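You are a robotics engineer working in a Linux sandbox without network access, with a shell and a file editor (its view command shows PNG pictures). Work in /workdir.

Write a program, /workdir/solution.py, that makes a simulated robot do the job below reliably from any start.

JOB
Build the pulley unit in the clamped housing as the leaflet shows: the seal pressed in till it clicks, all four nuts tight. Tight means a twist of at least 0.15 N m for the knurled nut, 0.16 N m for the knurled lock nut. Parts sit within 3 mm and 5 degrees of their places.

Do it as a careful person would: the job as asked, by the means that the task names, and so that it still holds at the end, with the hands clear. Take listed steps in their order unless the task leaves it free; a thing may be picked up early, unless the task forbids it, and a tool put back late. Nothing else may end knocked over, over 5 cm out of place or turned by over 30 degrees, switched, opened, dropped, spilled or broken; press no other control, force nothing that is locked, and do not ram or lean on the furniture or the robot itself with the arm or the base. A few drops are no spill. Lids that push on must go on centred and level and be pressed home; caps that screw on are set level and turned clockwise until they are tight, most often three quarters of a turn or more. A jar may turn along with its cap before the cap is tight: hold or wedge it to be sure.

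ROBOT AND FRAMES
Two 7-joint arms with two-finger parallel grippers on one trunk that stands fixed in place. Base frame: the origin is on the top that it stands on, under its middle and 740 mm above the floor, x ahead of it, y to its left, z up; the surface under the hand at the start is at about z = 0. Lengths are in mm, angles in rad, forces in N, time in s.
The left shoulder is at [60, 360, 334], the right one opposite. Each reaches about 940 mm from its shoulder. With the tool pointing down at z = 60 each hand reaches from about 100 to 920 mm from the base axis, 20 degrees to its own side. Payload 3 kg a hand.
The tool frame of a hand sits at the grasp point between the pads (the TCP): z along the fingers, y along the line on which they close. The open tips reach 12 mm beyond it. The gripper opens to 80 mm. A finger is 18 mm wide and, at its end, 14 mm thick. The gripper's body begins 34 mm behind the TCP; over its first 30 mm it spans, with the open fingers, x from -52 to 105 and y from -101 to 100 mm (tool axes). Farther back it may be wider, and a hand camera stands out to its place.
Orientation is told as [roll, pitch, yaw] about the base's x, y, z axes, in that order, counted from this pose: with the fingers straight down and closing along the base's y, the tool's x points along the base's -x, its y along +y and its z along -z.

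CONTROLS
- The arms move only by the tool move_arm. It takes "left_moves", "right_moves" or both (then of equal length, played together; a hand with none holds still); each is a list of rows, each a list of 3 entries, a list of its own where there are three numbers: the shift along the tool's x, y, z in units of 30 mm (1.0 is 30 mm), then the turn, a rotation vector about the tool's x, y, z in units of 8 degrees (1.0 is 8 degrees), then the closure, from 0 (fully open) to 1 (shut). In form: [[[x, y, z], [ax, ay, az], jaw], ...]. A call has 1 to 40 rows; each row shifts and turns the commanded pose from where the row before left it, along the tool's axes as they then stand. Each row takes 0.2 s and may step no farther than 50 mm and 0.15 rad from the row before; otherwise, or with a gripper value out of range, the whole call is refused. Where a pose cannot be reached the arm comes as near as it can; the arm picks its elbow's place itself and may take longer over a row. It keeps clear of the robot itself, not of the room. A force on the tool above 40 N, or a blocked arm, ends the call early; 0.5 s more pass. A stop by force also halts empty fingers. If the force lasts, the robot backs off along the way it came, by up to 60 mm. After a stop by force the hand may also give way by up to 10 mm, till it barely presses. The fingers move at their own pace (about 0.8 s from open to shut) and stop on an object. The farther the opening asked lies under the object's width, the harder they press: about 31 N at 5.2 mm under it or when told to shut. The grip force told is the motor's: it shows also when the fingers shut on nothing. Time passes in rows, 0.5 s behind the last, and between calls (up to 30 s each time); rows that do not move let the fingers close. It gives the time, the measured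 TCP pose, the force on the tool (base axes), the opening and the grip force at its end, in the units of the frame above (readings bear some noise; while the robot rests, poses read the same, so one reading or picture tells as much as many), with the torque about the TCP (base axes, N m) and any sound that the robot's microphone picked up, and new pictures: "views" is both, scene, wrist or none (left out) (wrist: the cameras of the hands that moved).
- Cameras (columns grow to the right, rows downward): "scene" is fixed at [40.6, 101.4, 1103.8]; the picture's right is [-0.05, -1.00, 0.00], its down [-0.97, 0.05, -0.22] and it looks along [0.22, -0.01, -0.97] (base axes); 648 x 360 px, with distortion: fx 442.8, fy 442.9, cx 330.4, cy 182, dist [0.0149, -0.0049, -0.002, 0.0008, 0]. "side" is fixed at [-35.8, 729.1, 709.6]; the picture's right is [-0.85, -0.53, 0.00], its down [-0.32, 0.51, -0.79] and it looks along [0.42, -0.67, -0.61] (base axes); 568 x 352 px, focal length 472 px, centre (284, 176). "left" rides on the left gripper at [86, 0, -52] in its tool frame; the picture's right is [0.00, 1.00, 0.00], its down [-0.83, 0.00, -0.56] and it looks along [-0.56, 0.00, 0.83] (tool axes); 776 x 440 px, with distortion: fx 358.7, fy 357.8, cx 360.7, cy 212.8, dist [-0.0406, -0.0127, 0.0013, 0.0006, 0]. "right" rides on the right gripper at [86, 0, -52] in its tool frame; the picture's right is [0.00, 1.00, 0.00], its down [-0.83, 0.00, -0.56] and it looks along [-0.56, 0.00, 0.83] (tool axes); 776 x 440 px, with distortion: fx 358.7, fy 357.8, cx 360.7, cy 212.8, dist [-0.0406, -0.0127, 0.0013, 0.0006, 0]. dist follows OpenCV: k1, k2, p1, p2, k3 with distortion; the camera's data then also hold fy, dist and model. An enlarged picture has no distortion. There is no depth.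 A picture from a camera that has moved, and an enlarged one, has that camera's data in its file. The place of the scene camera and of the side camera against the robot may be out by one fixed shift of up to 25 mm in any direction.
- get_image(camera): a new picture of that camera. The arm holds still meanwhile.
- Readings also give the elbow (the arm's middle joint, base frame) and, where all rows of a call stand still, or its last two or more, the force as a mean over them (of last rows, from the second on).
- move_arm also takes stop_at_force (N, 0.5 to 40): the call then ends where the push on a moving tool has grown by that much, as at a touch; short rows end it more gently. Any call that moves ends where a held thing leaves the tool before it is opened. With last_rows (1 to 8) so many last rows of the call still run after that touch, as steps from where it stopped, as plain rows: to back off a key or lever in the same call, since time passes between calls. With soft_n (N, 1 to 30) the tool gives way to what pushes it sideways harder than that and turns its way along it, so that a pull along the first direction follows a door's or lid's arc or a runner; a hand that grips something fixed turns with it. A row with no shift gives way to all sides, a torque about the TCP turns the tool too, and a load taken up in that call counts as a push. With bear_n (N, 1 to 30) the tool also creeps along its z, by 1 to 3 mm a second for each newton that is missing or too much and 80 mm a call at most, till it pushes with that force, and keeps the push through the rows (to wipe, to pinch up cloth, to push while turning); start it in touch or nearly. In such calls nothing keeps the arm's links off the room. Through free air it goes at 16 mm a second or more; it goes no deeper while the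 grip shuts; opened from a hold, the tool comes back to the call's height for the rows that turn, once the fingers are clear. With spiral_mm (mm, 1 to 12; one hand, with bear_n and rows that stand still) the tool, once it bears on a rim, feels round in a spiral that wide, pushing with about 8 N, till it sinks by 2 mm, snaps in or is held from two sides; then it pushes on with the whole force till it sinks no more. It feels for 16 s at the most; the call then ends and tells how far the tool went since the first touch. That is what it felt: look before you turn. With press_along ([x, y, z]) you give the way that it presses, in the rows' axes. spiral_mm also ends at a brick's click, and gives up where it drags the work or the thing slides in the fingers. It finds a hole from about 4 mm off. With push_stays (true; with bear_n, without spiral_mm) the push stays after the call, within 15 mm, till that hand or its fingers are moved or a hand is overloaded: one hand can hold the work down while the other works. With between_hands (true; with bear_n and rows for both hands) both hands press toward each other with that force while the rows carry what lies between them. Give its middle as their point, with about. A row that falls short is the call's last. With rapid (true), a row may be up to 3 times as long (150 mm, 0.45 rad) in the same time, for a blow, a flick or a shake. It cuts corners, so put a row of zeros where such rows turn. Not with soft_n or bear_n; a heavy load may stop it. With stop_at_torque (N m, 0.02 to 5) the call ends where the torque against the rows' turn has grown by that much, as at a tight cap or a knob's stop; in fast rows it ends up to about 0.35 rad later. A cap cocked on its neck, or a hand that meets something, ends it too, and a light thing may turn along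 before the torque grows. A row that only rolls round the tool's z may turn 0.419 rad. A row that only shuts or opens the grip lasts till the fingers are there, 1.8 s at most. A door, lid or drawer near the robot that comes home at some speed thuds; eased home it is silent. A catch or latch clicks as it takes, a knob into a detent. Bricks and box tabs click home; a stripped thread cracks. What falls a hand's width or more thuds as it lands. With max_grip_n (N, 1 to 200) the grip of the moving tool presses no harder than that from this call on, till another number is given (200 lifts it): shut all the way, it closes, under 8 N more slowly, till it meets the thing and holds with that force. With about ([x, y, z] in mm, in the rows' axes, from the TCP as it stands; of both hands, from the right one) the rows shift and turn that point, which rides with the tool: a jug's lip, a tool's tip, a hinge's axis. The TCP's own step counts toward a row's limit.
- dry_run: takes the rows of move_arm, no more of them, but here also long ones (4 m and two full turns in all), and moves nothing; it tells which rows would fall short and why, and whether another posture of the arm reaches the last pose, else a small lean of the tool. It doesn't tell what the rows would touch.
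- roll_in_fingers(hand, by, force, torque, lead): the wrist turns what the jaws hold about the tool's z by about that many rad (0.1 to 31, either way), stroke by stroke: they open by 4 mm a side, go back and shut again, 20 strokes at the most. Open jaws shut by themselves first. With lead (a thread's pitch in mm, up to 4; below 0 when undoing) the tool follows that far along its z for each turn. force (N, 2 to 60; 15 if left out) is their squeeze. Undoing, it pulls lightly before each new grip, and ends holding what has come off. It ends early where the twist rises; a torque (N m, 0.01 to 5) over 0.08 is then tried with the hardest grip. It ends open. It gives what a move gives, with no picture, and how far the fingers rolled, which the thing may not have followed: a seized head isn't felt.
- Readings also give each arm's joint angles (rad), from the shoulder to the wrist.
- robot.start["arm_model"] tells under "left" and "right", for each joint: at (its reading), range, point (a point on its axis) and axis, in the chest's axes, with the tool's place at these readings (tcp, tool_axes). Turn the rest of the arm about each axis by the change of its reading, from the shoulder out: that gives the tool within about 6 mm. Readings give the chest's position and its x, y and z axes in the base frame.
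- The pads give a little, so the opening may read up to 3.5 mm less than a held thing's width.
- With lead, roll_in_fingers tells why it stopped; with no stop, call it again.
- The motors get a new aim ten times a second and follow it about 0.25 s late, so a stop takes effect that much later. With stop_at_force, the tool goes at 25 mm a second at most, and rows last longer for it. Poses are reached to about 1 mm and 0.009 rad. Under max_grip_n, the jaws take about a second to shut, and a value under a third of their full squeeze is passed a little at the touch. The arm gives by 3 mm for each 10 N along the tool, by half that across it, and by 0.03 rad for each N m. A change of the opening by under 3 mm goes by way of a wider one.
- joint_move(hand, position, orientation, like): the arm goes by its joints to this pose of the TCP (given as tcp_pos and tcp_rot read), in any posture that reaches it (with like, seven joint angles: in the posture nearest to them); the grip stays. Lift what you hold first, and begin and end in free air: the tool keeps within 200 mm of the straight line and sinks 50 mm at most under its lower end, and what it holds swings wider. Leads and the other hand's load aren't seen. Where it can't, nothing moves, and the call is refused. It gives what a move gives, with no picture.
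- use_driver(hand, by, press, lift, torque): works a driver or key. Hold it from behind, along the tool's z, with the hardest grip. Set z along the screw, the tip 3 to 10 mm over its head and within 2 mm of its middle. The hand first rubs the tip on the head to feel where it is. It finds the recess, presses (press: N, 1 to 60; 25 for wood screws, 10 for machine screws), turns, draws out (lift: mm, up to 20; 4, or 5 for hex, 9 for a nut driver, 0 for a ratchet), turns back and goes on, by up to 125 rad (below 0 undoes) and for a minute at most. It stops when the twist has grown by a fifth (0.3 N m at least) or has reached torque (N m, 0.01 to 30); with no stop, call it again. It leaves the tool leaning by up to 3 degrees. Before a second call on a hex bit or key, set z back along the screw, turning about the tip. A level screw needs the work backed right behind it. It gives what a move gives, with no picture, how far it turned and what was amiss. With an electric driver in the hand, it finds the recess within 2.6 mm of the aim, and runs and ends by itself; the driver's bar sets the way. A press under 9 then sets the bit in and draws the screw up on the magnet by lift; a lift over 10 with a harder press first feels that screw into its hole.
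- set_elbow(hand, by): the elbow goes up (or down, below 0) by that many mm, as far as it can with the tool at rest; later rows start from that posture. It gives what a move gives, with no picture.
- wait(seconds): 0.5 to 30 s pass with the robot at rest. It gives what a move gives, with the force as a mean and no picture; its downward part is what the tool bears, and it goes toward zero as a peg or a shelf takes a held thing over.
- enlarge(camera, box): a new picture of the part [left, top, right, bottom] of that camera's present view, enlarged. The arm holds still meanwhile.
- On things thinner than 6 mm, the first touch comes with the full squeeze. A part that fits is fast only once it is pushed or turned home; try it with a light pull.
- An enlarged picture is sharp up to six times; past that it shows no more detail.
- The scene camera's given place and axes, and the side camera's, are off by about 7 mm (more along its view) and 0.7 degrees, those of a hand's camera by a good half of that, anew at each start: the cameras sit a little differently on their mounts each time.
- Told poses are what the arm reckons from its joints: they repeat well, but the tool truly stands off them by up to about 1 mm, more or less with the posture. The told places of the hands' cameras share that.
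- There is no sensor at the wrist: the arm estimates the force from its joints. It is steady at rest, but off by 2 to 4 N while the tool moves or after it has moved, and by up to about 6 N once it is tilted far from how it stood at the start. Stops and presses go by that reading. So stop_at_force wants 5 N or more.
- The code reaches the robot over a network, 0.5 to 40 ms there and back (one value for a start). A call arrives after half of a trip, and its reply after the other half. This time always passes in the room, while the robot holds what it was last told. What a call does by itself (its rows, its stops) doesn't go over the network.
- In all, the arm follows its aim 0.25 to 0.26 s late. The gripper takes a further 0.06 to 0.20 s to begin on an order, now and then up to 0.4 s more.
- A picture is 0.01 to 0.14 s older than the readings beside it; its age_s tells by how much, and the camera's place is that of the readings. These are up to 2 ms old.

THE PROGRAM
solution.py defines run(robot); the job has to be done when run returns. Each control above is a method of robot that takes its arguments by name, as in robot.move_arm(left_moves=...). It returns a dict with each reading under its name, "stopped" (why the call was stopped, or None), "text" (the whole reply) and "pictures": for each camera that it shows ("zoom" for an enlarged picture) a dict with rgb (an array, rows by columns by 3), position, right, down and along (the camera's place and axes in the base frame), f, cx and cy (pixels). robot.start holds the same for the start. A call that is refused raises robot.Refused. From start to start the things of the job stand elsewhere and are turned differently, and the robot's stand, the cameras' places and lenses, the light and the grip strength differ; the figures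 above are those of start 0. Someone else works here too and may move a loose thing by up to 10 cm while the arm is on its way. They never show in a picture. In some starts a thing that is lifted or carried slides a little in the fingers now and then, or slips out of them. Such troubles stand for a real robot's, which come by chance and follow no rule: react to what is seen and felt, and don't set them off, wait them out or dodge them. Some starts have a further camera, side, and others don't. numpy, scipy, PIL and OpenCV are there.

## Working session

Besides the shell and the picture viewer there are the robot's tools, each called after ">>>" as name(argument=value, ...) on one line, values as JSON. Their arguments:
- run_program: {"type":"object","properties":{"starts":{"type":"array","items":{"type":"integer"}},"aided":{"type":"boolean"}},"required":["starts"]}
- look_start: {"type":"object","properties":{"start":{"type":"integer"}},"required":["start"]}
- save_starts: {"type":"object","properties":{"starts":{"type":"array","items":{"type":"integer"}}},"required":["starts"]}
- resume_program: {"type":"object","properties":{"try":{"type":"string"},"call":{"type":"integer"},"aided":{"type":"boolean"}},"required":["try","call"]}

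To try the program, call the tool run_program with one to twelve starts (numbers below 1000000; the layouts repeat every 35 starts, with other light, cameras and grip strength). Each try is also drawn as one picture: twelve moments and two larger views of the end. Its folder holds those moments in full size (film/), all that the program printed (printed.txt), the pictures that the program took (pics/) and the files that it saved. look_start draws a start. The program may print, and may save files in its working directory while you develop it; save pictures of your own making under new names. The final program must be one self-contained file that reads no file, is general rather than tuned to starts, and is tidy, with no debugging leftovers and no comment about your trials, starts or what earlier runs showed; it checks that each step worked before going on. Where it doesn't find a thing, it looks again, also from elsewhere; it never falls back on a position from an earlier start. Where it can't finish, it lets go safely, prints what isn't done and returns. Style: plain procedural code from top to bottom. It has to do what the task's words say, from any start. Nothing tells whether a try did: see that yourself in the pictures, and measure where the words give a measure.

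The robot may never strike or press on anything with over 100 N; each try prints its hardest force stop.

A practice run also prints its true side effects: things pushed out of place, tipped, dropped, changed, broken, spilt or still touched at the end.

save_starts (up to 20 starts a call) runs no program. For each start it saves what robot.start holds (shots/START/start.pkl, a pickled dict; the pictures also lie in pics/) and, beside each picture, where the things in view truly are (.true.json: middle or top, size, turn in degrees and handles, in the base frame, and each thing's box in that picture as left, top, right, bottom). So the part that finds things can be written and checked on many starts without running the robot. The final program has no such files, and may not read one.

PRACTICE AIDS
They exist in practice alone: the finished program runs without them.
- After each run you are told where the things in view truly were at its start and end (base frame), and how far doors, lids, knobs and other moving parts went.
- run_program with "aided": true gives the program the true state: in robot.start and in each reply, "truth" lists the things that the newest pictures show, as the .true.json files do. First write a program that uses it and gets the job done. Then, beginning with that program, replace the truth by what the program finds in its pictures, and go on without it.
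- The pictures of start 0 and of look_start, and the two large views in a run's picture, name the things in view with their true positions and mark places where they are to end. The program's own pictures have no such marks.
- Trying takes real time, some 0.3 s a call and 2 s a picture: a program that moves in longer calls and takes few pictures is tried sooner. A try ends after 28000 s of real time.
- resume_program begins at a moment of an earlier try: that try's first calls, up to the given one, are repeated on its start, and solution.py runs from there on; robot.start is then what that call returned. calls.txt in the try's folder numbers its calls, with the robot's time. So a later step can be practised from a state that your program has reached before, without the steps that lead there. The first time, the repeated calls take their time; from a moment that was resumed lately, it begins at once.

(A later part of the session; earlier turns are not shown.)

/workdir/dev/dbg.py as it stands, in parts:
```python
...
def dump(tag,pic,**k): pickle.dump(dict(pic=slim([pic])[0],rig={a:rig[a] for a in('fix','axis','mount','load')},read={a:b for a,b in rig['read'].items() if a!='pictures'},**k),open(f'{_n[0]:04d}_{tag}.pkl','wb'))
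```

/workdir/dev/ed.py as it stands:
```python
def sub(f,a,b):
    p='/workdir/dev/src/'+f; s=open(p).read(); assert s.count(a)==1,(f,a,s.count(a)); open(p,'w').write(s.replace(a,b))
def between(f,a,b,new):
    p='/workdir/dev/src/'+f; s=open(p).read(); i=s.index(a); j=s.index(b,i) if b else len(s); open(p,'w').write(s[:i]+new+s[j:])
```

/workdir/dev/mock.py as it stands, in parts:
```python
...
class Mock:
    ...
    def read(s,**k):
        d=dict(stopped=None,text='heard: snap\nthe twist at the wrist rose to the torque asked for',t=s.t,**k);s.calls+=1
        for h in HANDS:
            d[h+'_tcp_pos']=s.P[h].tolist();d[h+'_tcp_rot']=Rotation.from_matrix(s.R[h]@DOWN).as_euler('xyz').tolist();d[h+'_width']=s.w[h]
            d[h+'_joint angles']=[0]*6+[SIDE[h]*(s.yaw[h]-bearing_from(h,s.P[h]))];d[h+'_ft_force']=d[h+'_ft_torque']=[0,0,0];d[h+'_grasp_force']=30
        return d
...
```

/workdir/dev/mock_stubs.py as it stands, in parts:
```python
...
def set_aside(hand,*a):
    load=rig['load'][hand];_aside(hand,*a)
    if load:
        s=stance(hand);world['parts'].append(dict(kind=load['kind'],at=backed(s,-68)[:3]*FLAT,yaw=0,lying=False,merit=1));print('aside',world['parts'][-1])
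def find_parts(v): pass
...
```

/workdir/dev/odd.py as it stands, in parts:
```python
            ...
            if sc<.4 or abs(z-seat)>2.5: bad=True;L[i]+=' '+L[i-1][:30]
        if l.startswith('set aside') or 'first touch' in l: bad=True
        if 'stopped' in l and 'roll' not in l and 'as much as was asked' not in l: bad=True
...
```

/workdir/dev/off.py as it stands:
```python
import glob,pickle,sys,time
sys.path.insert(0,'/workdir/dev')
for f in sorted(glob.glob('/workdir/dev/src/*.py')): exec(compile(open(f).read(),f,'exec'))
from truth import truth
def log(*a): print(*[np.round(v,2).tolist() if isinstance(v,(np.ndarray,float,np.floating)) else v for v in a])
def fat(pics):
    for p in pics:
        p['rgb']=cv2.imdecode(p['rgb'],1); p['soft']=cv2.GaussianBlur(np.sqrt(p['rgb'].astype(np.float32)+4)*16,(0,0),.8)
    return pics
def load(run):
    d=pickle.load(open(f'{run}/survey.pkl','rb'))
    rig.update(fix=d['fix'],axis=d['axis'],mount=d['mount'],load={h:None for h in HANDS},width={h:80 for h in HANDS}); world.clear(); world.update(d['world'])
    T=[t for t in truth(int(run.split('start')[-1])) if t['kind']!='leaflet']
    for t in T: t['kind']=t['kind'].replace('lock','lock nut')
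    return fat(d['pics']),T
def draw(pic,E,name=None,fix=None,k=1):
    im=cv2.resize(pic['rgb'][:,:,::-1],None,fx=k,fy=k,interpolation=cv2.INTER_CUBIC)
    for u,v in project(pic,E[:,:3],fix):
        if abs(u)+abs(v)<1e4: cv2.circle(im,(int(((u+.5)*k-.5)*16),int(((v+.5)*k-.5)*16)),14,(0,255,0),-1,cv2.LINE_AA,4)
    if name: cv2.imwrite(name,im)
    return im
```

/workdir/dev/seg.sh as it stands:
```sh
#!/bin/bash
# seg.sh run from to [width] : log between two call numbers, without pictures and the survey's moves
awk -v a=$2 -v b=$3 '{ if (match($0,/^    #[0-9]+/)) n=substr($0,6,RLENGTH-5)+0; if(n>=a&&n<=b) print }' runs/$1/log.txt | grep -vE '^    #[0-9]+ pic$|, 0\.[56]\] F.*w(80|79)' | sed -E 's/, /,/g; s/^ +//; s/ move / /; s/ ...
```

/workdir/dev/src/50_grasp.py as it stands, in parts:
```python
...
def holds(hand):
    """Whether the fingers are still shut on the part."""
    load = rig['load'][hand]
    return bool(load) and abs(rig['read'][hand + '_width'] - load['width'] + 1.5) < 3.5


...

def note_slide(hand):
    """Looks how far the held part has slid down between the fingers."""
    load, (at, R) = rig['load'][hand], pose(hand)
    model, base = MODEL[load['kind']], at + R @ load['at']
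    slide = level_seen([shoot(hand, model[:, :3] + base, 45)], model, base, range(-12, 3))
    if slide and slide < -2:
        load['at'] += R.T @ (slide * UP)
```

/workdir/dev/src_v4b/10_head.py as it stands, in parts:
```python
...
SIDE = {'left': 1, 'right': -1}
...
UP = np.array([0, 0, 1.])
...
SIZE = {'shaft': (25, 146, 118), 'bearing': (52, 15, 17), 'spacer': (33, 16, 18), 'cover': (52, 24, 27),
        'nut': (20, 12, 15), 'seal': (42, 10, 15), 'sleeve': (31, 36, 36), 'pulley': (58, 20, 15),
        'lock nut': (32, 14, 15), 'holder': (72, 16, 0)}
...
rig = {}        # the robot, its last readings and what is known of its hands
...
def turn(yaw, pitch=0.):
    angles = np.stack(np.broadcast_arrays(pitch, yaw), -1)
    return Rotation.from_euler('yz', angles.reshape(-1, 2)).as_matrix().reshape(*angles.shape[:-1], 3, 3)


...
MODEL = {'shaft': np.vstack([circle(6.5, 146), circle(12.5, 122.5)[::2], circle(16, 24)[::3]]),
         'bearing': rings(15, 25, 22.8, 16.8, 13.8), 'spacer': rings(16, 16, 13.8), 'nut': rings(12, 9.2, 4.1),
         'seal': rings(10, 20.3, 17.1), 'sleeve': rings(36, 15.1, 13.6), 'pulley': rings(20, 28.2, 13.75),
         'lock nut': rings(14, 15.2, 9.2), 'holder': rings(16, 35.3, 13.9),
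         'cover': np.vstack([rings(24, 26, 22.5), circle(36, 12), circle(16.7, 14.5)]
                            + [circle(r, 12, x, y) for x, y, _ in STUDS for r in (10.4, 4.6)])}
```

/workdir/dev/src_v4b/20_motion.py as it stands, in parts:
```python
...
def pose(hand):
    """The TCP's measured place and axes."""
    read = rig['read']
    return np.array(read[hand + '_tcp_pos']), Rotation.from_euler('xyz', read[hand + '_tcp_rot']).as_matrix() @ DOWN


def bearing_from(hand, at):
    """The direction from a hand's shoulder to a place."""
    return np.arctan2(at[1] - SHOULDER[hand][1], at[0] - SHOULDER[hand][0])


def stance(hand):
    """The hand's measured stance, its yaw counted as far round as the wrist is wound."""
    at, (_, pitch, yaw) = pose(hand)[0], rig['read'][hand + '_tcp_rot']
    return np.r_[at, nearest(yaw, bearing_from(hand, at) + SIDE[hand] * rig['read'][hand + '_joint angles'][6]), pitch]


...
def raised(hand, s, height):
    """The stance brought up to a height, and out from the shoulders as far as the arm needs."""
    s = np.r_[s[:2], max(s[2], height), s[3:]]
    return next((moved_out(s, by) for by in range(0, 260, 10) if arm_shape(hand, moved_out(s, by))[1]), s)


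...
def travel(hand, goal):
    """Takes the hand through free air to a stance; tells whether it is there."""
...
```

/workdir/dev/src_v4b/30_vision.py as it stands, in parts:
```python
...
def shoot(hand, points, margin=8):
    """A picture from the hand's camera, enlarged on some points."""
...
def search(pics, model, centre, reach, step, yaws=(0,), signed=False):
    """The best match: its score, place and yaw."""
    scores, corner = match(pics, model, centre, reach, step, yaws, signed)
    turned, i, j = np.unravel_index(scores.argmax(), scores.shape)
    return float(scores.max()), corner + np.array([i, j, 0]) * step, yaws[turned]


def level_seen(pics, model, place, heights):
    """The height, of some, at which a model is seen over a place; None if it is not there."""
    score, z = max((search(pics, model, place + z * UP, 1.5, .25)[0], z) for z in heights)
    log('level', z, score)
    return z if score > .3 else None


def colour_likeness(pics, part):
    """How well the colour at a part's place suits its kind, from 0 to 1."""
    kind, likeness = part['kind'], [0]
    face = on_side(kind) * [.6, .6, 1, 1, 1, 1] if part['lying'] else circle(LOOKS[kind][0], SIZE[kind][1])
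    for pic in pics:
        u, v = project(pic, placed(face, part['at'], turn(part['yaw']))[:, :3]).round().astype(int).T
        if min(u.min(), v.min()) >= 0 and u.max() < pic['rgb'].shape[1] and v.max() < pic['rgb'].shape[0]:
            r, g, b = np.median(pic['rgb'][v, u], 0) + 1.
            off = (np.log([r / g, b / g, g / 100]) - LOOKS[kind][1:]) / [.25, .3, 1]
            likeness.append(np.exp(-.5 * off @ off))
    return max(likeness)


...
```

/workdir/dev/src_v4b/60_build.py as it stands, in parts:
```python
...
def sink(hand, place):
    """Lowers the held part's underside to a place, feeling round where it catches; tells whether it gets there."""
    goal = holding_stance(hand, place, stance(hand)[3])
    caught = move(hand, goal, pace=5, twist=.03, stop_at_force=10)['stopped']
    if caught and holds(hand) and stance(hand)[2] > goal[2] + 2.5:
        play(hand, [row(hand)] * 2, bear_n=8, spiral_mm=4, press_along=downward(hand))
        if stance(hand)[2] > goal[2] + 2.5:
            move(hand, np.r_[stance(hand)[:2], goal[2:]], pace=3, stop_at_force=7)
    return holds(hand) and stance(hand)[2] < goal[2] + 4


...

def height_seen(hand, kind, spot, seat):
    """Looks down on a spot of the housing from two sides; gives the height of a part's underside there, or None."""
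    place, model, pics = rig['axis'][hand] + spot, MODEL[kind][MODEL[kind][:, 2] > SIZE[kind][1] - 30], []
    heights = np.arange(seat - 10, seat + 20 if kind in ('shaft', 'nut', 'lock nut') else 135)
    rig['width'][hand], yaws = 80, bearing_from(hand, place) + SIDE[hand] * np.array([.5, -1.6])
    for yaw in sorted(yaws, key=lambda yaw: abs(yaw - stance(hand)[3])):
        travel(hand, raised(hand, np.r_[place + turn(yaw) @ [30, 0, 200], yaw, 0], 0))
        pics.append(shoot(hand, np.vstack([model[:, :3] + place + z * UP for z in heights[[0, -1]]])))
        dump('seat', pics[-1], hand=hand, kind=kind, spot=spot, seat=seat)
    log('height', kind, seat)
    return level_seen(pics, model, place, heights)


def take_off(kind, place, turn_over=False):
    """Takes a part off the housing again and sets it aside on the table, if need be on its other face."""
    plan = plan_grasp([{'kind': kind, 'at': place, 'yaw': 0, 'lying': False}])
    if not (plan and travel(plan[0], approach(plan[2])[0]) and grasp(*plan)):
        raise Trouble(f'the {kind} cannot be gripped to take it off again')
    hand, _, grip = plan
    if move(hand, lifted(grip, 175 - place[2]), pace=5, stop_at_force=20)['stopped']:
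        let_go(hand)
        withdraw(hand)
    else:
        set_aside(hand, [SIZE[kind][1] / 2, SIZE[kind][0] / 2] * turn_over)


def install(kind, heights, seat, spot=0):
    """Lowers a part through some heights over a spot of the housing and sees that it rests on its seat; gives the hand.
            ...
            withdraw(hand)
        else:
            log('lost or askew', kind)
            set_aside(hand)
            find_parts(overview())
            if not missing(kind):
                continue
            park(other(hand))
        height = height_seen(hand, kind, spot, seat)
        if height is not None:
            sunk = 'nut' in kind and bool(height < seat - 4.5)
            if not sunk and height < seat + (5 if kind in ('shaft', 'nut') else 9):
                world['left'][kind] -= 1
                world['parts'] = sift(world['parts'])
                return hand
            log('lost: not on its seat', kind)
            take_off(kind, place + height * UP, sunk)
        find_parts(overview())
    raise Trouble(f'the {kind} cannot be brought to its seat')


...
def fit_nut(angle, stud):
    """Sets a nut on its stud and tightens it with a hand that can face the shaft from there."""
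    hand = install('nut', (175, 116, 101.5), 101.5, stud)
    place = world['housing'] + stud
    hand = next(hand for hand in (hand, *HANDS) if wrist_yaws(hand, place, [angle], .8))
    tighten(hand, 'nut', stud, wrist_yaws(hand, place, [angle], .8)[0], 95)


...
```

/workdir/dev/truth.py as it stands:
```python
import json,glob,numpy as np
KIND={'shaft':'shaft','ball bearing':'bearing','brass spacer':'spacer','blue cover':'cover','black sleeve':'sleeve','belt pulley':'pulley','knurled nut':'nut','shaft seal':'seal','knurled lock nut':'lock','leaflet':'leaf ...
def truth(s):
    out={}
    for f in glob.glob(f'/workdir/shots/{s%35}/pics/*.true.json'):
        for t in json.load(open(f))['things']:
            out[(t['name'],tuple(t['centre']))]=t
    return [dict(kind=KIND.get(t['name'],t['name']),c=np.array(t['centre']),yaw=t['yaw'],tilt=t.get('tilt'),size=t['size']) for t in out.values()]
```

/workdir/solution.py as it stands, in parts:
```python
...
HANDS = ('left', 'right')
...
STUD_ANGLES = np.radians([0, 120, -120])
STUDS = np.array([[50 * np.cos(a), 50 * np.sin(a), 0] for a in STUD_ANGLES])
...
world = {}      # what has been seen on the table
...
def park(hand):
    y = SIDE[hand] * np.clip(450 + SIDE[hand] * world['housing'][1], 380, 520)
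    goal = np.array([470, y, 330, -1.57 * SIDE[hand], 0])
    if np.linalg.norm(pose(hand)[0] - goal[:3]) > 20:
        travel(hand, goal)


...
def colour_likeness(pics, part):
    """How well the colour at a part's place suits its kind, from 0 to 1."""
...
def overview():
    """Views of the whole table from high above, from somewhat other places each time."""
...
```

```bash
cd /workdir; for f in runs/02[3-9]_*/log.txt runs/03*/log.txt; do awk -v f=$f '/^grasp/{k=$2} /first touch/{ if (match($0,/first touch: \[[^]]*\]/)) print substr(f,6,13), k, substr($0,RSTART+13,RLENGTH-13)}' $f; done 2>/dev/null | head -50; echo; dev/seg.sh 036_start206 510 535 200 | head -40
```

```text
024_start77/l nut [0.0, -0.1, -2.1]
024_start83/l sleeve [-0.9, -0.7, 0.1]
024_start88/l sleeve [0.3, 0.8, -17.2]
024_start89/l sleeve [-0.9, 0.0, 0.1]
027_start107/ cover [-0.3, 1.7, -6.9]
027_start116/ nut [0.0, 0.1, 0.0]
027_start117/ nut [2.0, -0.2, -7.5]
027_start132/ nut [0.3, -3.1, -7.8]
027_start139/ nut [0.1, -0.5, -0.5]
028_start141/ nut [1.1, 0.3, -14.2]
028_start143/ nut [0.3, -0.1, -3.8]
028_start147/ nut [-0.1, -0.8, -6.5]
028_start149/ cover [-2.0, -3.0, -9.1]
028_start149/ nut [-0.4, -1.2, -7.0]
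028_start173/ nut [-0.2, -1.9, -7.6]
033_start149/ nut [0.4, -1.5, -0.1]
036_start199/ nut [0.4, -0.5, -6.3]
036_start204/ cover [4.4, -0.9, -5.7]
036_start206/ cover [0.4, 0.2, -7.3]
036_start206/ nut [0.0, 0.0, -0.1]

part holder [420.75,49.75,0] 0 0.89 
part pulley [180.75,97.75,0] 0 0.92 
part seal [279.75,0.25,0] 0 0.9 
part sleeve [458.25,-494.75,0] 0 0.9 
part lock nut [137.25,-154.25,0] 0 0.66 
part nut [308.25,-233.75,0] 0 0.61 
#512 1060 r [470.2,-520.3,329.6,1.57,0] F[2.2,1.8,2.2] T0.08 w80/0
grasp nut left [308.44,-238.75,15,-4.67,0] 28.91 [4.67] 4 0
#513 1069 l [339.5,-213.1,127.8,-4.34,0.04] F[-1.5,2.8,-3.1] T0.09 w80/0
#514 1072 l [310.2,-240.7,106.8,-4.67,0] F[-0.4,4,-1.9] T0.02 w80/0.1
locate nut 0.76 [305.69,-228.75,-0.08,162.27] 0.41 [-2.56,5,-0.08] LYING
#516 1078 l [321,-264.6,149,-1.28,0.58] F[-1.5,0.9,-3.4] T0.07 w80/0 left hand out of reach,approached as far as the arm can: row 30 (row 30: the arm is stretched; short by 2 mm and 0.105 rad)
#517 1079 l [321.6,-264.6,150,-1.27,0.58] F[1.1,3,-2.1] T0.1 w80/0.1 left hand out of reach,approached as far as the arm can: row 2 (row 2: the arm is stretched; short by 3 mm and 0.087 rad)
#518 1080 l [320.8,-264,149.8,-1.26,0.58] F[0.7,2.2,-4.4] T0.13 w80/0.1 left hand out of reach,approached as far as the arm can: row 2 (row 2: the arm is stretched; short by 3 mm and 0.087 rad)
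locate nut 0.87 [305.16,-234.86,0.01,172.38] 0.68 [-0.52,-6.11,0.01] LYING
grasp nut left [305.93,-239.8,15,-4.56,0] 36.46 [2.81] 4 0
#520 1087 l [305.5,-239.8,105.1,-4.56,-0] F[0,2.4,-1.7] T0.23 w80/0
#521 1091 l [305.7,-239.9,36.6,-4.56,0] F[-1.7,4.4,0.2] T0.11 w32.7/0
#522 1093 l [305.7,-239.9,14.9,-4.56,0] F[-1.6,3.4,-2] T0.04 w32.7/0
#523 1094 l [305.7,-239.9,14.8,-4.56,0] F[-1.4,2.7,-2] T0.04 w17.9/30.2
#524 1095 l [305.8,-239.8,37.4,-4.56,-0.01] F[-1.9,3.5,-3.2] T0.09 w17.9/29.9
set aside [374.95,340.32,14.8,-0.06,0] -205.88 [47.8,9.46,8.59]
#525 1104 l [373,340.6,208.2,-0.06,-0] F[0,1.9,-0.6] T0.12 w17.9/30.1
#526 1107 l [373.9,340.3,44,-0.06,0] F[0.5,3.8,-3.1] T0.26 w17.9/29.4
#527 1110 l [374.4,340.6,16.8,-0.06,0] F[-1.3,3.2,-1.9] T0.17 w17.9/29.8 STOP11: force
#528 1111 l [375.2,340.6,16.9,-0.06,0] F[-1,1.9,-2] T0.21 w27.7/0
#529 1114 l [380,340.5,18.1,-0.06,-0.5] F[-0.4,3.1,-3.1] T-0.11 w27.7/0.2
#530 1115 l [380.1,340.4,18,-0.06,-0.5] F[-0.9,4.4,-2.1] T-0.16 w17.9/29.5
#531 1120 l [387.7,339.4,44.6,-0.06,0.85] F[-1.6,2.9,-1.5] T0.32 w17.9/29.6
#532 1122 l [388.1,338.9,15.9,-0.07,0.85] F[-1.8,2.4,-0.5] T0.37 w17.9/30
#533 1123 l [388,338.9,15.9,-0.07,0.85] F[-0.2,2.4,-0.9] T0.34 w27.9/0.1
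#534 1125 l [439.1,336.5,87.4,-0.06,0.85] F[0.1,3.1,-1.3] T0.34 w27.9/0.1
```

```bash
cd /workdir; grep -n -A9 "^grasp bearing" runs/036_start206/log.txt | grep -v ' pic$' | sed -n '10,22p' | cut -c1-200; python - <<'E'
import json,numpy as np
for n in (130,180,233,282,335):
    j=json.load(open(f'/workdir/runs/035_start206/pics/{n+1:03d}_zoom.json'));print(n,np.round(j['position']),np.round(j['along'],2),np.round(j['right'],2))
E
sed -n '127,134p;229,238p' runs/035_start206/calls.txt | tr '\n' ';'
```

```text
--
174:grasp bearing left [423.75, 295.75, 17.0, -0.17, 0.0] -8.0 [50.0] 4 1
175-    #136 233 move l [424.3, 296.0, 107.0, -0.18, -0.0] F[-1.0, 3.3, -2.4] T0.09 w79.6/0.1
177-locate bearing 0.86 [423.57, 295.23, -0.87, 0.0] 0.85 [-0.18, -0.52, -0.87] 
178-    #138 236 move l [422.8, 294.6, 38.2, -0.18, 0.0] F[0.6, 3.7, -2.6] T0.12 w64.6/0.0
179-    #139 238 move l [424.0, 295.1, 17.3, -0.18, 0.0] F[-1.8, 1.4, -1.4] T0.1 w64.6/0.1
180-    #140 240 move l [423.9, 295.2, 17.2, -0.18, 0.0] F[0.4, 1.1, -1.0] T0.06 w51.3/30.1
181-    #141 241 move l [423.5, 295.8, 39.0, -0.17, -0.0] F[-2.6, 1.9, -5.3] T-0.05 w51.3/30.6
182-carry [315.28, -125.84, 127.2, -1.19, 0.0] [2.55]
183-    #142 246 move l [315.8, -126.2, 191.0, -1.18, 0.01] F[0.2, 1.5, -3.2] T0.01 w50.9/29.1
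--
222:grasp bearing left [114.75, -37.25, 17.0, -1.43, 0.0] -7.96 [45.37] 4 1
223-    #172 321 move l [112.5, -35.8, 108.0, -1.44, -0.0] F[-0.7, 2.8, -0.7] T0.04 w80.0/0.1
127 249.5 s move_arm;128 249.5 s dry_run;129 254.5 s move_arm;130 254.5 s enlarge;131 256.7 s move_arm;132 257.6 s move_arm;133 262.5 s move_arm;134 266.0 s move_arm;229 350.5 s enlarge;230 369.6 s move_arm;231 369.6 s dry_run;232 375.0 s move_arm;233 375.0 s enlarge;234 378.6 s move_arm;235 379.5 s move_arm;236 381.2 s move_arm;237 384.7 s move_arm;238 389.4 s move_arm;Traceback (most recent call last):
  File "<stdin>", line 3, in <module>
FileNotFoundError: [Errno 2] No such file or directory: '/workdir/runs/035_start206/pics/131_zoom.json'
```

View /workdir/runs/035_start206/film.png

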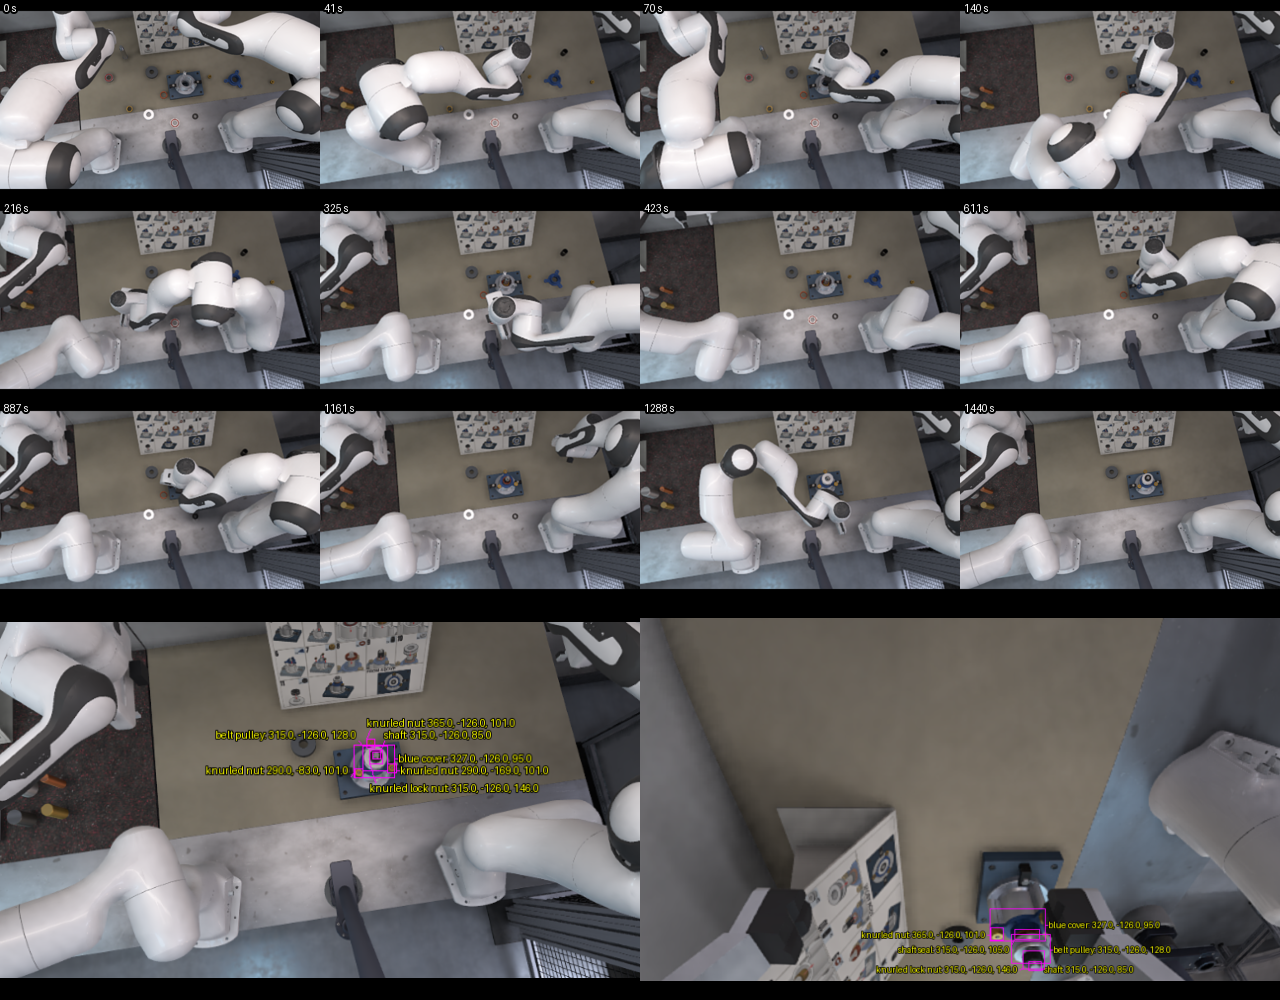

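```bash
cd /workdir; cat > tmp/cock.py <<'E'
exec(open('/workdir/dev/off.py').read())
import os
def seats(run):
    F=sorted(glob.glob(run+'/*_seat.pkl'))
    for a,b in zip(F[::2],F[1::2]):
        D=[pickle.load(open(f,'rb')) for f in (a,b)];rig.update(D[0]['rig'])
        yield os.path.basename(a),D[0],fat([d['pic'] for d in D])
for run in ['runs/036_start204','runs/036_start206','runs/036_start207']:
  for name,d,pics in seats(run):
    kind=d['kind']
    if run[-1]=='6' and kind!='nut' or run[-1]=='7' and kind!='cover': continue
    place=rig['axis'][d['hand']]+d['spot'];M=MODEL[kind];top=M[M[:,2]==SIZE[kind][1]];full=M[M[:,2]>SIZE[kind][1]-30]
    H=np.arange(d['seat']-10,d['seat']+20 if kind in('shaft','nut','lock nut') else 135)
    out=[]
    for m,reach,step in((full,1.5,.25),(top,1.5,.25),(top,6,.5)):
        b=max((search(pics,m,place+z*UP,reach,step) for z in H),key=lambda b:b[0]);out.append((round(b[0],2),(b[1]-place).round(1).tolist()))
    print(run[-3:],name,kind,d['seat'],*out)
    if kind=='cover':
        b=search(pics,full,b[1],3,.5,np.radians(range(-60,60,2)));print('   yaw',round(b[0],2),np.degrees(b[2]))
E
python tmp/cock.py
```

```text
204 0080_seat.pkl shaft 12 (0.56, [0.2, 0.2, 12.0]) (0.75, [0.2, 0.2, 12.0]) (0.7, [0.0, 0.5, 13.0])
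204 0097_seat.pkl bearing 36.5 (0.5, [0.2, 0.0, 36.5]) (0.5, [0.2, 0.0, 36.5]) (0.49, [0.5, 0.0, 36.5])
204 0114_seat.pkl spacer 51.5 (0.56, [-0.2, 0.0, 50.5]) (0.56, [-0.2, 0.0, 50.5]) (0.54, [-0.5, 0.0, 50.5])
204 0132_seat.pkl bearing 67.5 (0.62, [0.0, 0.2, 65.5]) (0.62, [0.0, 0.2, 65.5]) (0.6, [0.5, 0.0, 65.5])
204 0151_seat.pkl cover 83 (0.21, [0.8, 1.0, 106.0]) (0.33, [0.8, 1.0, 106.0]) (0.55, [5.0, -3.0, 96.0])
   yaw 0.35 4.0
206 0222_seat.pkl nut 101.5 (0.88, [0.0, 0.0, 100.5]) (0.88, [0.0, 0.0, 100.5]) (0.9, [-0.5, 0.0, 99.5])
206 0243_seat.pkl nut 95 (0.91, [0.0, 0.0, 95.0]) (0.91, [0.0, 0.0, 95.0]) (0.93, [0.0, 0.0, 95.0])
206 0261_seat.pkl nut 101.5 (0.92, [-0.2, 0.2, 100.5]) (0.92, [-0.2, 0.2, 100.5]) (0.94, [-0.5, 0.0, 99.5])
206 0282_seat.pkl nut 95 (0.95, [0.0, 0.0, 94.0]) (0.95, [0.0, 0.0, 94.0]) (0.97, [0.0, 0.0, 94.0])
206 0350_seat.pkl nut 101.5 (0.95, [0.8, -0.5, 94.5]) (0.95, [0.8, -0.5, 94.5]) (0.95, [0.5, -0.5, 94.5])
206 0467_seat.pkl nut 101.5 (0.19, [1.5, -1.5, 91.5]) (0.19, [1.5, -1.5, 91.5]) (0.35, [2.0, -2.5, 91.5])
206 0592_seat.pkl nut 101.5 (0.87, [1.2, 0.8, 93.5]) (0.87, [1.2, 0.8, 93.5]) (0.88, [1.0, 1.0, 94.5])
206 0672_seat.pkl nut 101.5 (0.98, [0.5, 0.5, 94.5]) (0.98, [0.5, 0.5, 94.5]) (0.98, [0.5, 0.5, 94.5])
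206 0751_seat.pkl nut 101.5 (0.95, [0.0, 0.2, 100.5]) (0.95, [0.0, 0.2, 100.5]) (0.96, [0.0, 0.0, 99.5])
206 0773_seat.pkl nut 95 (0.91, [-0.8, -0.2, 95.0]) (0.91, [-0.8, -0.2, 95.0]) (0.91, [-1.0, 0.0, 95.0])
207 0149_seat.pkl cover 83 (0.54, [0.2, 0.2, 83.0]) (0.63, [0.2, 0.2, 83.0]) (0.67, [0.5, -0.0, 83.0])
   yaw 0.58 0.0
```

```bash
cd /workdir; python - <<'E'
exec(open('dev/ed.py').read())
between('30_vision.py','def level_seen','def colour_likeness','''def search_levels(pics, model, place, heights, reach=1.5):
    """The best match at some heights over a place: its score and place."""
    score, at, _ = max((search(pics, model, place + z * UP, reach, .25) for z in heights), key=lambda found: found[0])
    log('level', at[2] - place[2], score, at - place)
    return score, at


''')
between('50_grasp.py','def note_slide',None,'''def note_slide(hand):
    """Looks how far the held part has slid down between the fingers, and how far the cover has turned there."""
    load, (at, R) = rig['load'][hand], pose(hand)
    model, base = MODEL[load['kind']], at + R @ load['at']
    pics = [shoot(hand, model[:, :3] + base, 45)]
    score, seen = search_levels(pics, model, base, range(-12, 3))
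    if score > .3 and seen[2] < base[2] - 2.5:
        load['at'] += R.T @ ((seen - base) * UP)
    if load['kind'] == 'cover':
        score, _, yaw = search(pics, model, seen, 2, .4, np.radians(np.arange(-10, 10, .5)))
        log('cover yaw', score, np.degrees(yaw))
        if score > .3:
            load['axes'] = R.T @ turn(yaw)
''')
f='60_build.py'
sub(f,'''    return holds(hand) and stance(hand)[2] < goal[2] + 4
''','''    off = stance(hand) - goal
    return holds(hand) and off[2] < 4 and np.linalg.norm(off[:2]) < 4
''')
between(f,'def height_seen','def take_off','''def place_seen(hand, kind, spot, seat):
    """Looks down on a spot of the housing from two sides; gives the place of a part's underside there, or None."""
    place, pics = rig['axis'][hand] + spot, []
    model = MODEL[kind][MODEL[kind][:, 2] > {'shaft': 100, 'cover': 20}.get(kind, 0)]
    heights = np.arange(seat - 10, seat + 20 if kind in ('shaft', 'nut', 'lock nut') else 135)
    rig['width'][hand], yaws = 80, bearing_from(hand, place) + SIDE[hand] * np.array([.5, -1.6])
    for yaw in sorted(yaws, key=lambda yaw: abs(yaw - stance(hand)[3])):
        travel(hand, raised(hand, np.r_[place + turn(yaw) @ [30, 0, 200], yaw, 0], 0))
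        pics.append(shoot(hand, np.vstack([model[:, :3] + place + z * UP for z in heights[[0, -1]]])))
        dump('seat', pics[-1], hand=hand, kind=kind, spot=spot, seat=seat)
    log('height', kind, seat)
    reach, least = (8, .4) if kind == 'cover' else (1.5, .3)
    score, seen = search_levels(pics, model, place, heights, reach)
    return seen if score > least else None


''')
sub(f,'''        height = height_seen(hand, kind, spot, seat)
        if height is not None:
            sunk = 'nut' in kind and bool(height < seat - 4.5)
            if not sunk and height < seat + (5 if kind in ('shaft', 'nut') else 9):''','''        seen = place_seen(hand, kind, spot, seat)
        if seen is not None:
            sunk = 'nut' in kind and bool(seen[2] < seat - 4.5)
            if not sunk and seen[2] < seat + (5 if kind in ('shaft', 'nut', 'cover') else 9):''')
sub(f,"take_off(kind, place + height * UP, sunk)","take_off(kind, seen, sunk)")
sub(f,'''    height = height_seen(hand, kind, spot, seat)
    if 'torque asked for' not in reply['text'] or height is None or height > seat + 3:''','''    seen = place_seen(hand, kind, spot, seat)
    if 'torque asked for' not in reply['text'] or seen is None or seen[2] > seat + 3:''')
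E
cat dev/mock_stubs.py; cat dev/state.py
cat > tmp/cock2.py <<'E'
exec(open('/workdir/dev/off.py').read())
import os
log=lambda *a:0
for run in sorted(glob.glob('runs/02[78]_*')+glob.glob('runs/036_*')):
    F=sorted(glob.glob(run+'/*_seat.pkl'))
    for a,b in zip(F[::2],F[1::2]):
        D=[pickle.load(open(f,'rb')) for f in (a,b)];d=D[0]
        if d['kind']=='cover' or (d['kind']=='bearing' and d['seat']>60):
            rig.update(d['rig']);pics=fat([d['pic'] for d in D]);place=rig['axis'][d['hand']];M=MODEL['cover'];t=time.time()
            s,at=search_levels(pics,M[M[:,2]>20],place,np.arange(73,135),8)
            print(run[-3:],d['kind'][:3],round(s,2),(at-place).round(1).tolist(),end=' | ')
    print()
print(time.time()-t)
E
python tmp/cock2.py
```

```text
import os
FULL=os.environ.get('FULL')
_locate,_slide,_height,_fetch=locate,note_slide,height_seen,fetch
def locate(hand,part):
    if FULL: _locate(hand,dict(part))
    return True
def note_slide(hand):
    if FULL: _slide(hand)
def height_seen(hand,kind,spot,seat):
    global search
    S=search
    if not FULL: search=lambda pics,m,c,*a,**k:(.5,c,0)
    _height(hand,kind,spot,seat);search=S
    return seat
def fetch(kind):
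    rig['robot'].kind=kind;return _fetch(kind)
_aside=set_aside
def set_aside(hand,*a):
    load=rig['load'][hand];_aside(hand,*a)
    if load:
        s=stance(hand);world['parts'].append(dict(kind=load['kind'],at=backed(s,-68)[:3]*FLAT,yaw=0,lying=False,merit=1));print('aside',world['parts'][-1])
def find_parts(v): pass
def sift(p): return p
# state.py survey.pkl : code that restores the calibration and the fixtures
import pickle,sys,numpy as np
d=pickle.load(open(sys.argv[1],'rb'));w=d['world'];A=lambda a:f'np.array({np.round(a,3).tolist()})'
print('def restore(robot):\n    wake(robot)')
for h in('left','right'): print(f"    rig['fix']['{h}']={A(d['fix'][h])};rig['axis']['{h}']={A(d['axis'][h])}")
print(f"    world.update(housing={A(w['housing'])},leaflet=[{A(w['leaflet'][0])},{float(w['leaflet'][1])}],left={w['left']},surveys=2)")
107 bea 0.41 [-2.8, -0.8, 73.0] | 107 cov 0.65 [0.2, 0.0, 83.0] | 
109 bea 0.42 [-3.2, -1.0, 74.0] | 109 cov 0.65 [0.2, 0.0, 82.0] | 
110 bea 0.4 [2.8, 1.8, 75.0] | 110 cov 0.67 [0.0, -0.0, 83.0] | 
116 bea 0.38 [-1.2, 1.5, 73.0] | 116 cov 0.65 [0.0, -0.2, 82.0] | 
117 bea 0.4 [-3.0, 1.2, 74.0] | 117 cov 0.66 [-0.2, 0.5, 82.0] | 
118 bea 0.38 [-3.2, 2.8, 77.0] | 118 cov 0.62 [0.2, -0.3, 82.0] | 

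124 bea 0.41 [-2.8, -1.5, 73.0] | 124 cov 0.65 [-0.2, -0.2, 82.0] | 
127 bea 0.39 [-3.0, 1.8, 74.0] | 127 cov 0.64 [0.2, 0.2, 82.0] | 
132 bea 0.44 [-3.2, -1.8, 76.0] | 132 cov 0.66 [-0.5, 0.0, 82.0] | 

139 bea 0.42 [2.8, -2.0, 73.0] | 139 cov 0.64 [-0.2, 0.0, 82.0] | 
140 bea 0.42 [-3.2, 0.5, 74.0] | 140 cov 0.63 [-0.2, -0.5, 83.0] | 
141 bea 0.41 [-3.2, 2.2, 77.0] | 141 cov 0.61 [0.2, -0.2, 82.0] | 
143 bea 0.38 [-4.0, -0.8, 75.0] | 143 cov 0.63 [0.0, 0.2, 82.0] | 
146 bea 0.39 [-2.5, 2.2, 73.0] | 146 cov 0.64 [0.0, 0.0, 83.0] | 
147 bea 0.4 [-2.2, 1.8, 73.0] | 147 cov 0.64 [0.5, 0.2, 82.0] | 
148 bea 0.39 [-3.8, 1.5, 76.0] | 148 cov 0.65 [-0.2, -0.5, 82.0] | 
149 bea 0.4 [-3.5, 1.8, 77.0] | 149 cov 0.65 [0.2, 0.0, 82.0] | 
150 bea 0.42 [-3.0, 1.5, 74.0] | 150 cov 0.66 [0.0, 0.0, 82.0] | 

155 bea 0.43 [-3.2, 1.2, 74.0] | 155 cov 0.63 [-0.2, 0.0, 82.0] | 
158 bea 0.38 [-3.8, 1.5, 76.0] | 158 cov 0.65 [0.2, -0.2, 83.0] | 
173 bea 0.41 [-3.5, -2.2, 76.0] | 173 cov 0.64 [0.0, -0.5, 82.0] | 
199 bea 0.42 [-2.5, -0.5, 73.0] | 199 cov 0.66 [0.2, -0.2, 82.0] | 
204 bea 0.41 [-3.5, -2.0, 75.0] | 204 cov 0.45 [5.0, -3.2, 95.0] | 
206 bea 0.37 [-4.8, 2.3, 76.0] | 206 cov 0.65 [-0.2, 0.2, 82.0] | 
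207 bea 0.38 [-2.2, 1.0, 73.0] | 207 cov 0.63 [0.2, 0.2, 83.0] | 
0.6621270179748535
```

```bash
cd /workdir; sed -i "s|print(run\[-3:\],d\['kind'\]\[:3\],round(s,2),(at-place).round(1).tolist(),end=' \| ')|print(run[-3:],d['kind'][:3],round(s,2),round(colour_likeness(pics,dict(kind='cover',at=at,yaw=0,lying=False)),2),end=' \| ')|" tmp/cock2.py; python tmp/cock2.py | paste - - -
```

```text
107 bea 0.41 0.38 | 107 cov 0.65 0.79 | 	109 bea 0.42 0.37 | 109 cov 0.65 0.96 | 	110 bea 0.4 0.27 | 110 cov 0.67 0.9 | 
116 bea 0.38 0.19 | 116 cov 0.65 0.99 | 	117 bea 0.4 0.26 | 117 cov 0.66 0.98 | 	118 bea 0.38 0.27 | 118 cov 0.62 0.88 | 
	124 bea 0.41 0.17 | 124 cov 0.65 0.97 | 	127 bea 0.39 0.23 | 127 cov 0.64 0.98 | 
132 bea 0.44 0.21 | 132 cov 0.66 0.94 | 		139 bea 0.42 0.26 | 139 cov 0.64 0.99 | 
140 bea 0.42 0.29 | 140 cov 0.63 0.97 | 	141 bea 0.41 0.11 | 141 cov 0.61 0.99 | 	143 bea 0.38 0.17 | 143 cov 0.63 1.0 | 
146 bea 0.39 0.14 | 146 cov 0.64 1.0 | 	147 bea 0.4 0.33 | 147 cov 0.64 0.97 | 	148 bea 0.39 0.24 | 148 cov 0.65 0.98 | 
149 bea 0.4 0.41 | 149 cov 0.65 0.96 | 	150 bea 0.42 0.15 | 150 cov 0.66 0.96 | 	
155 bea 0.43 0.26 | 155 cov 0.63 0.86 | 	158 bea 0.38 0.36 | 158 cov 0.65 0.97 | 	173 bea 0.41 0.15 | 173 cov 0.64 0.99 | 
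199 bea 0.42 0.19 | 199 cov 0.66 0.96 | 	204 bea 0.41 0.22 | 204 cov 0.45 0.92 | 	206 bea 0.37 0.44 | 206 cov 0.65 0.92 | 
207 bea 0.38 0.23 | 207 cov 0.63 0.96 | 	0.5784275531768799	
```

```bash
cd /workdir; python - <<'E'
exec(open('dev/ed.py').read())
sub('60_build.py','''    reach, least = (8, .4) if kind == 'cover' else (1.5, .3)
    score, seen = search_levels(pics, model, place, heights, reach)
    return seen if score > least else None
''','''    score, seen = search_levels(pics, model, place, heights, 8 if kind == 'cover' else 1.5)
    if kind == 'cover':
        score *= colour_likeness(pics, {'kind': kind, 'at': seen, 'yaw': 0, 'lying': False})
    return seen if score > .3 else None
''')
s=open('dev/mock_stubs.py').read().replace('height_seen','place_seen').replace('    return seat\n',"    return rig['axis'][hand]+spot+seat*UP\n").replace('global search\n    S=search','global search,colour_likeness\n    S=search;colour_likeness=lambda *a:1')
open('dev/mock_stubs.py','w').write(s)
s=open('dev/odd.py').read().replace("if l.startswith('set aside')","if l.startswith('cover yaw') and abs(float(l.split()[-1]))>1: bad=True\n        if l.startswith('set aside')")
open('dev/odd.py','w').write(s)
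E
(python dev/state.py runs/036_start204/survey.pkl; cat <<'E'
def run(robot):
    restore(robot)
    world['left'].update(shaft=0,bearing=0,spacer=0)
    try:
        if robot.start['t']<330:
            find_parts(overview()); park('right')
            seen=place_seen('left','cover',0,83)
            take_off('cover',seen)
            find_parts(overview())
            install('cover',(175,163,100),83)
        else:
            world['left'].update(cover=0)
            find_parts(overview())
            for angle, stud in zip(STUD_ANGLES, STUDS):
                fit_nut(angle, stud)
    except Trouble as t: print('Trouble',t)
    for hand in HANDS: set_aside(hand); park(hand)
E
) | dev/mk.sh; python -c "import ast;ast.parse(open('solution.py').read())"
```

```text
(no output)
```

>>> resume_program(try="runs/036_start204", call=163)

```text
start 204: the program ran to its end; ended at 479 s after 124 calls; force stops 0; side effects: none; picture: runs/037_start204/film.png
truly, at the start (base frame, mm): shaft middle [225.0, 249.0, 73.0], turned -148.0 degrees; ball bearing middle [264.0, 162.0, 8.0], turned -28.0 degrees; ball bearing middle [435.0, -28.0, 8.0], turned 168.0 degrees; brass spacer middle [458.0, 72.0, 8.0], turned -34.0 degrees; blue cover middle [257.0, -198.0, 12.0], turned -159.0 degrees; black sleeve middle [422.0, -196.0, 18.0], turned 60.0 degrees; belt pulley middle [518.0, 366.0, 10.0], turned -64.0 degrees; knurled nut middle [229.0, 69.0, 6.0], turned 1.0 degrees; knurled nut middle [313.0, -301.0, 6.0], turned -125.0 degrees; knurled nut middle [489.0, -309.0, 6.0], turned -27.0 degrees; shaft seal middle [485.0, -385.0, 5.0], turned -134.0 degrees; knurled lock nut middle [473.0, -127.0, 7.0], turned -171.0 degrees; leaflet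 middle [619.0, -28.0, 133.0], turned -92.0 degrees; shaft holder middle [420.0, 149.0, 8.0], turned -90.0 degrees
truly, at the end (base frame, mm): shaft middle [315.0, -26.0, 85.0], turned -180.0 degrees; ball bearing middle [315.0, -26.0, 44.0], turned -43.0 degrees; ball bearing middle [315.0, -26.0, 75.0], turned 179.0 degrees; brass spacer middle [315.0, -26.0, 59.0], turned -60.0 degrees; blue cover middle [309.0, -16.0, 95.0], turned 29.0 degrees; black sleeve middle [422.0, -196.0, 18.0], turned 60.0 degrees; belt pulley middle [518.0, 366.0, 10.0], turned -64.0 degrees; knurled nut middle [229.0, 69.0, 6.0], turned 1.0 degrees; knurled nut middle [313.0, -301.0, 6.0], turned -125.0 degrees; knurled nut middle [489.0, -309.0, 6.0], turned -27.0 degrees; shaft seal middle [485.0, -385.0, 5.0], turned -134.0 degrees; knurled lock nut middle [473.0, -127.0, 7.0], turned -171.0 degrees; shaft holder middle [420.0, 149.0, 8.0], turned -90.0 degrees
```

>>> resume_program(try="runs/035_start204", call=316)

```text
start 204: the program ran to its end; ended at 1797 s after 709 calls; force stops 6, the hardest at 60 N; side effects: none; picture: runs/038_start204/film.png
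truly, at the start (base frame, mm): shaft middle [225.0, 249.0, 73.0], turned -148.0 degrees; ball bearing middle [264.0, 162.0, 8.0], turned -28.0 degrees; ball bearing middle [435.0, -28.0, 8.0], turned 168.0 degrees; brass spacer middle [458.0, 72.0, 8.0], turned -34.0 degrees; blue cover middle [257.0, -198.0, 12.0], turned -159.0 degrees; black sleeve middle [422.0, -196.0, 18.0], turned 60.0 degrees; belt pulley middle [518.0, 366.0, 10.0], turned -64.0 degrees; knurled nut middle [229.0, 69.0, 6.0], turned 1.0 degrees; knurled nut middle [313.0, -301.0, 6.0], turned -125.0 degrees; knurled nut middle [489.0, -309.0, 6.0], turned -27.0 degrees; shaft seal middle [485.0, -385.0, 5.0], turned -134.0 degrees; knurled lock nut middle [473.0, -127.0, 7.0], turned -171.0 degrees; leaflet middle [619.0, -28.0, 133.0], turned -92.0 degrees; shaft holder middle [420.0, 149.0, 8.0], turned -90.0 degrees
truly, at the end (base frame, mm): shaft middle [315.0, -26.0, 85.0], turned -180.0 degrees; ball bearing middle [315.0, -26.0, 44.0], turned -46.0 degrees; ball bearing middle [315.0, -26.0, 75.0], turned 177.0 degrees; brass spacer middle [315.0, -26.0, 59.0], turned -46.0 degrees; blue cover middle [309.0, -37.0, 95.0], turned 150.0 degrees; black sleeve middle [421.0, -197.0, 18.0], turned 61.0 degrees; belt pulley middle [518.0, 366.0, 10.0], turned -64.0 degrees; knurled nut middle [290.0, -69.0, 101.0], turned 146.0 degrees; knurled nut middle [365.0, -26.0, 101.0], turned -156.0 degrees; knurled nut middle [290.0, 17.0, 101.0], turned -59.0 degrees; shaft seal middle [485.0, -385.0, 5.0], turned -134.0 degrees; knurled lock nut middle [473.0, -127.0, 7.0], turned -171.0 degrees; shaft holder middle [420.0, 149.0, 8.0], turned -90.0 degrees
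```

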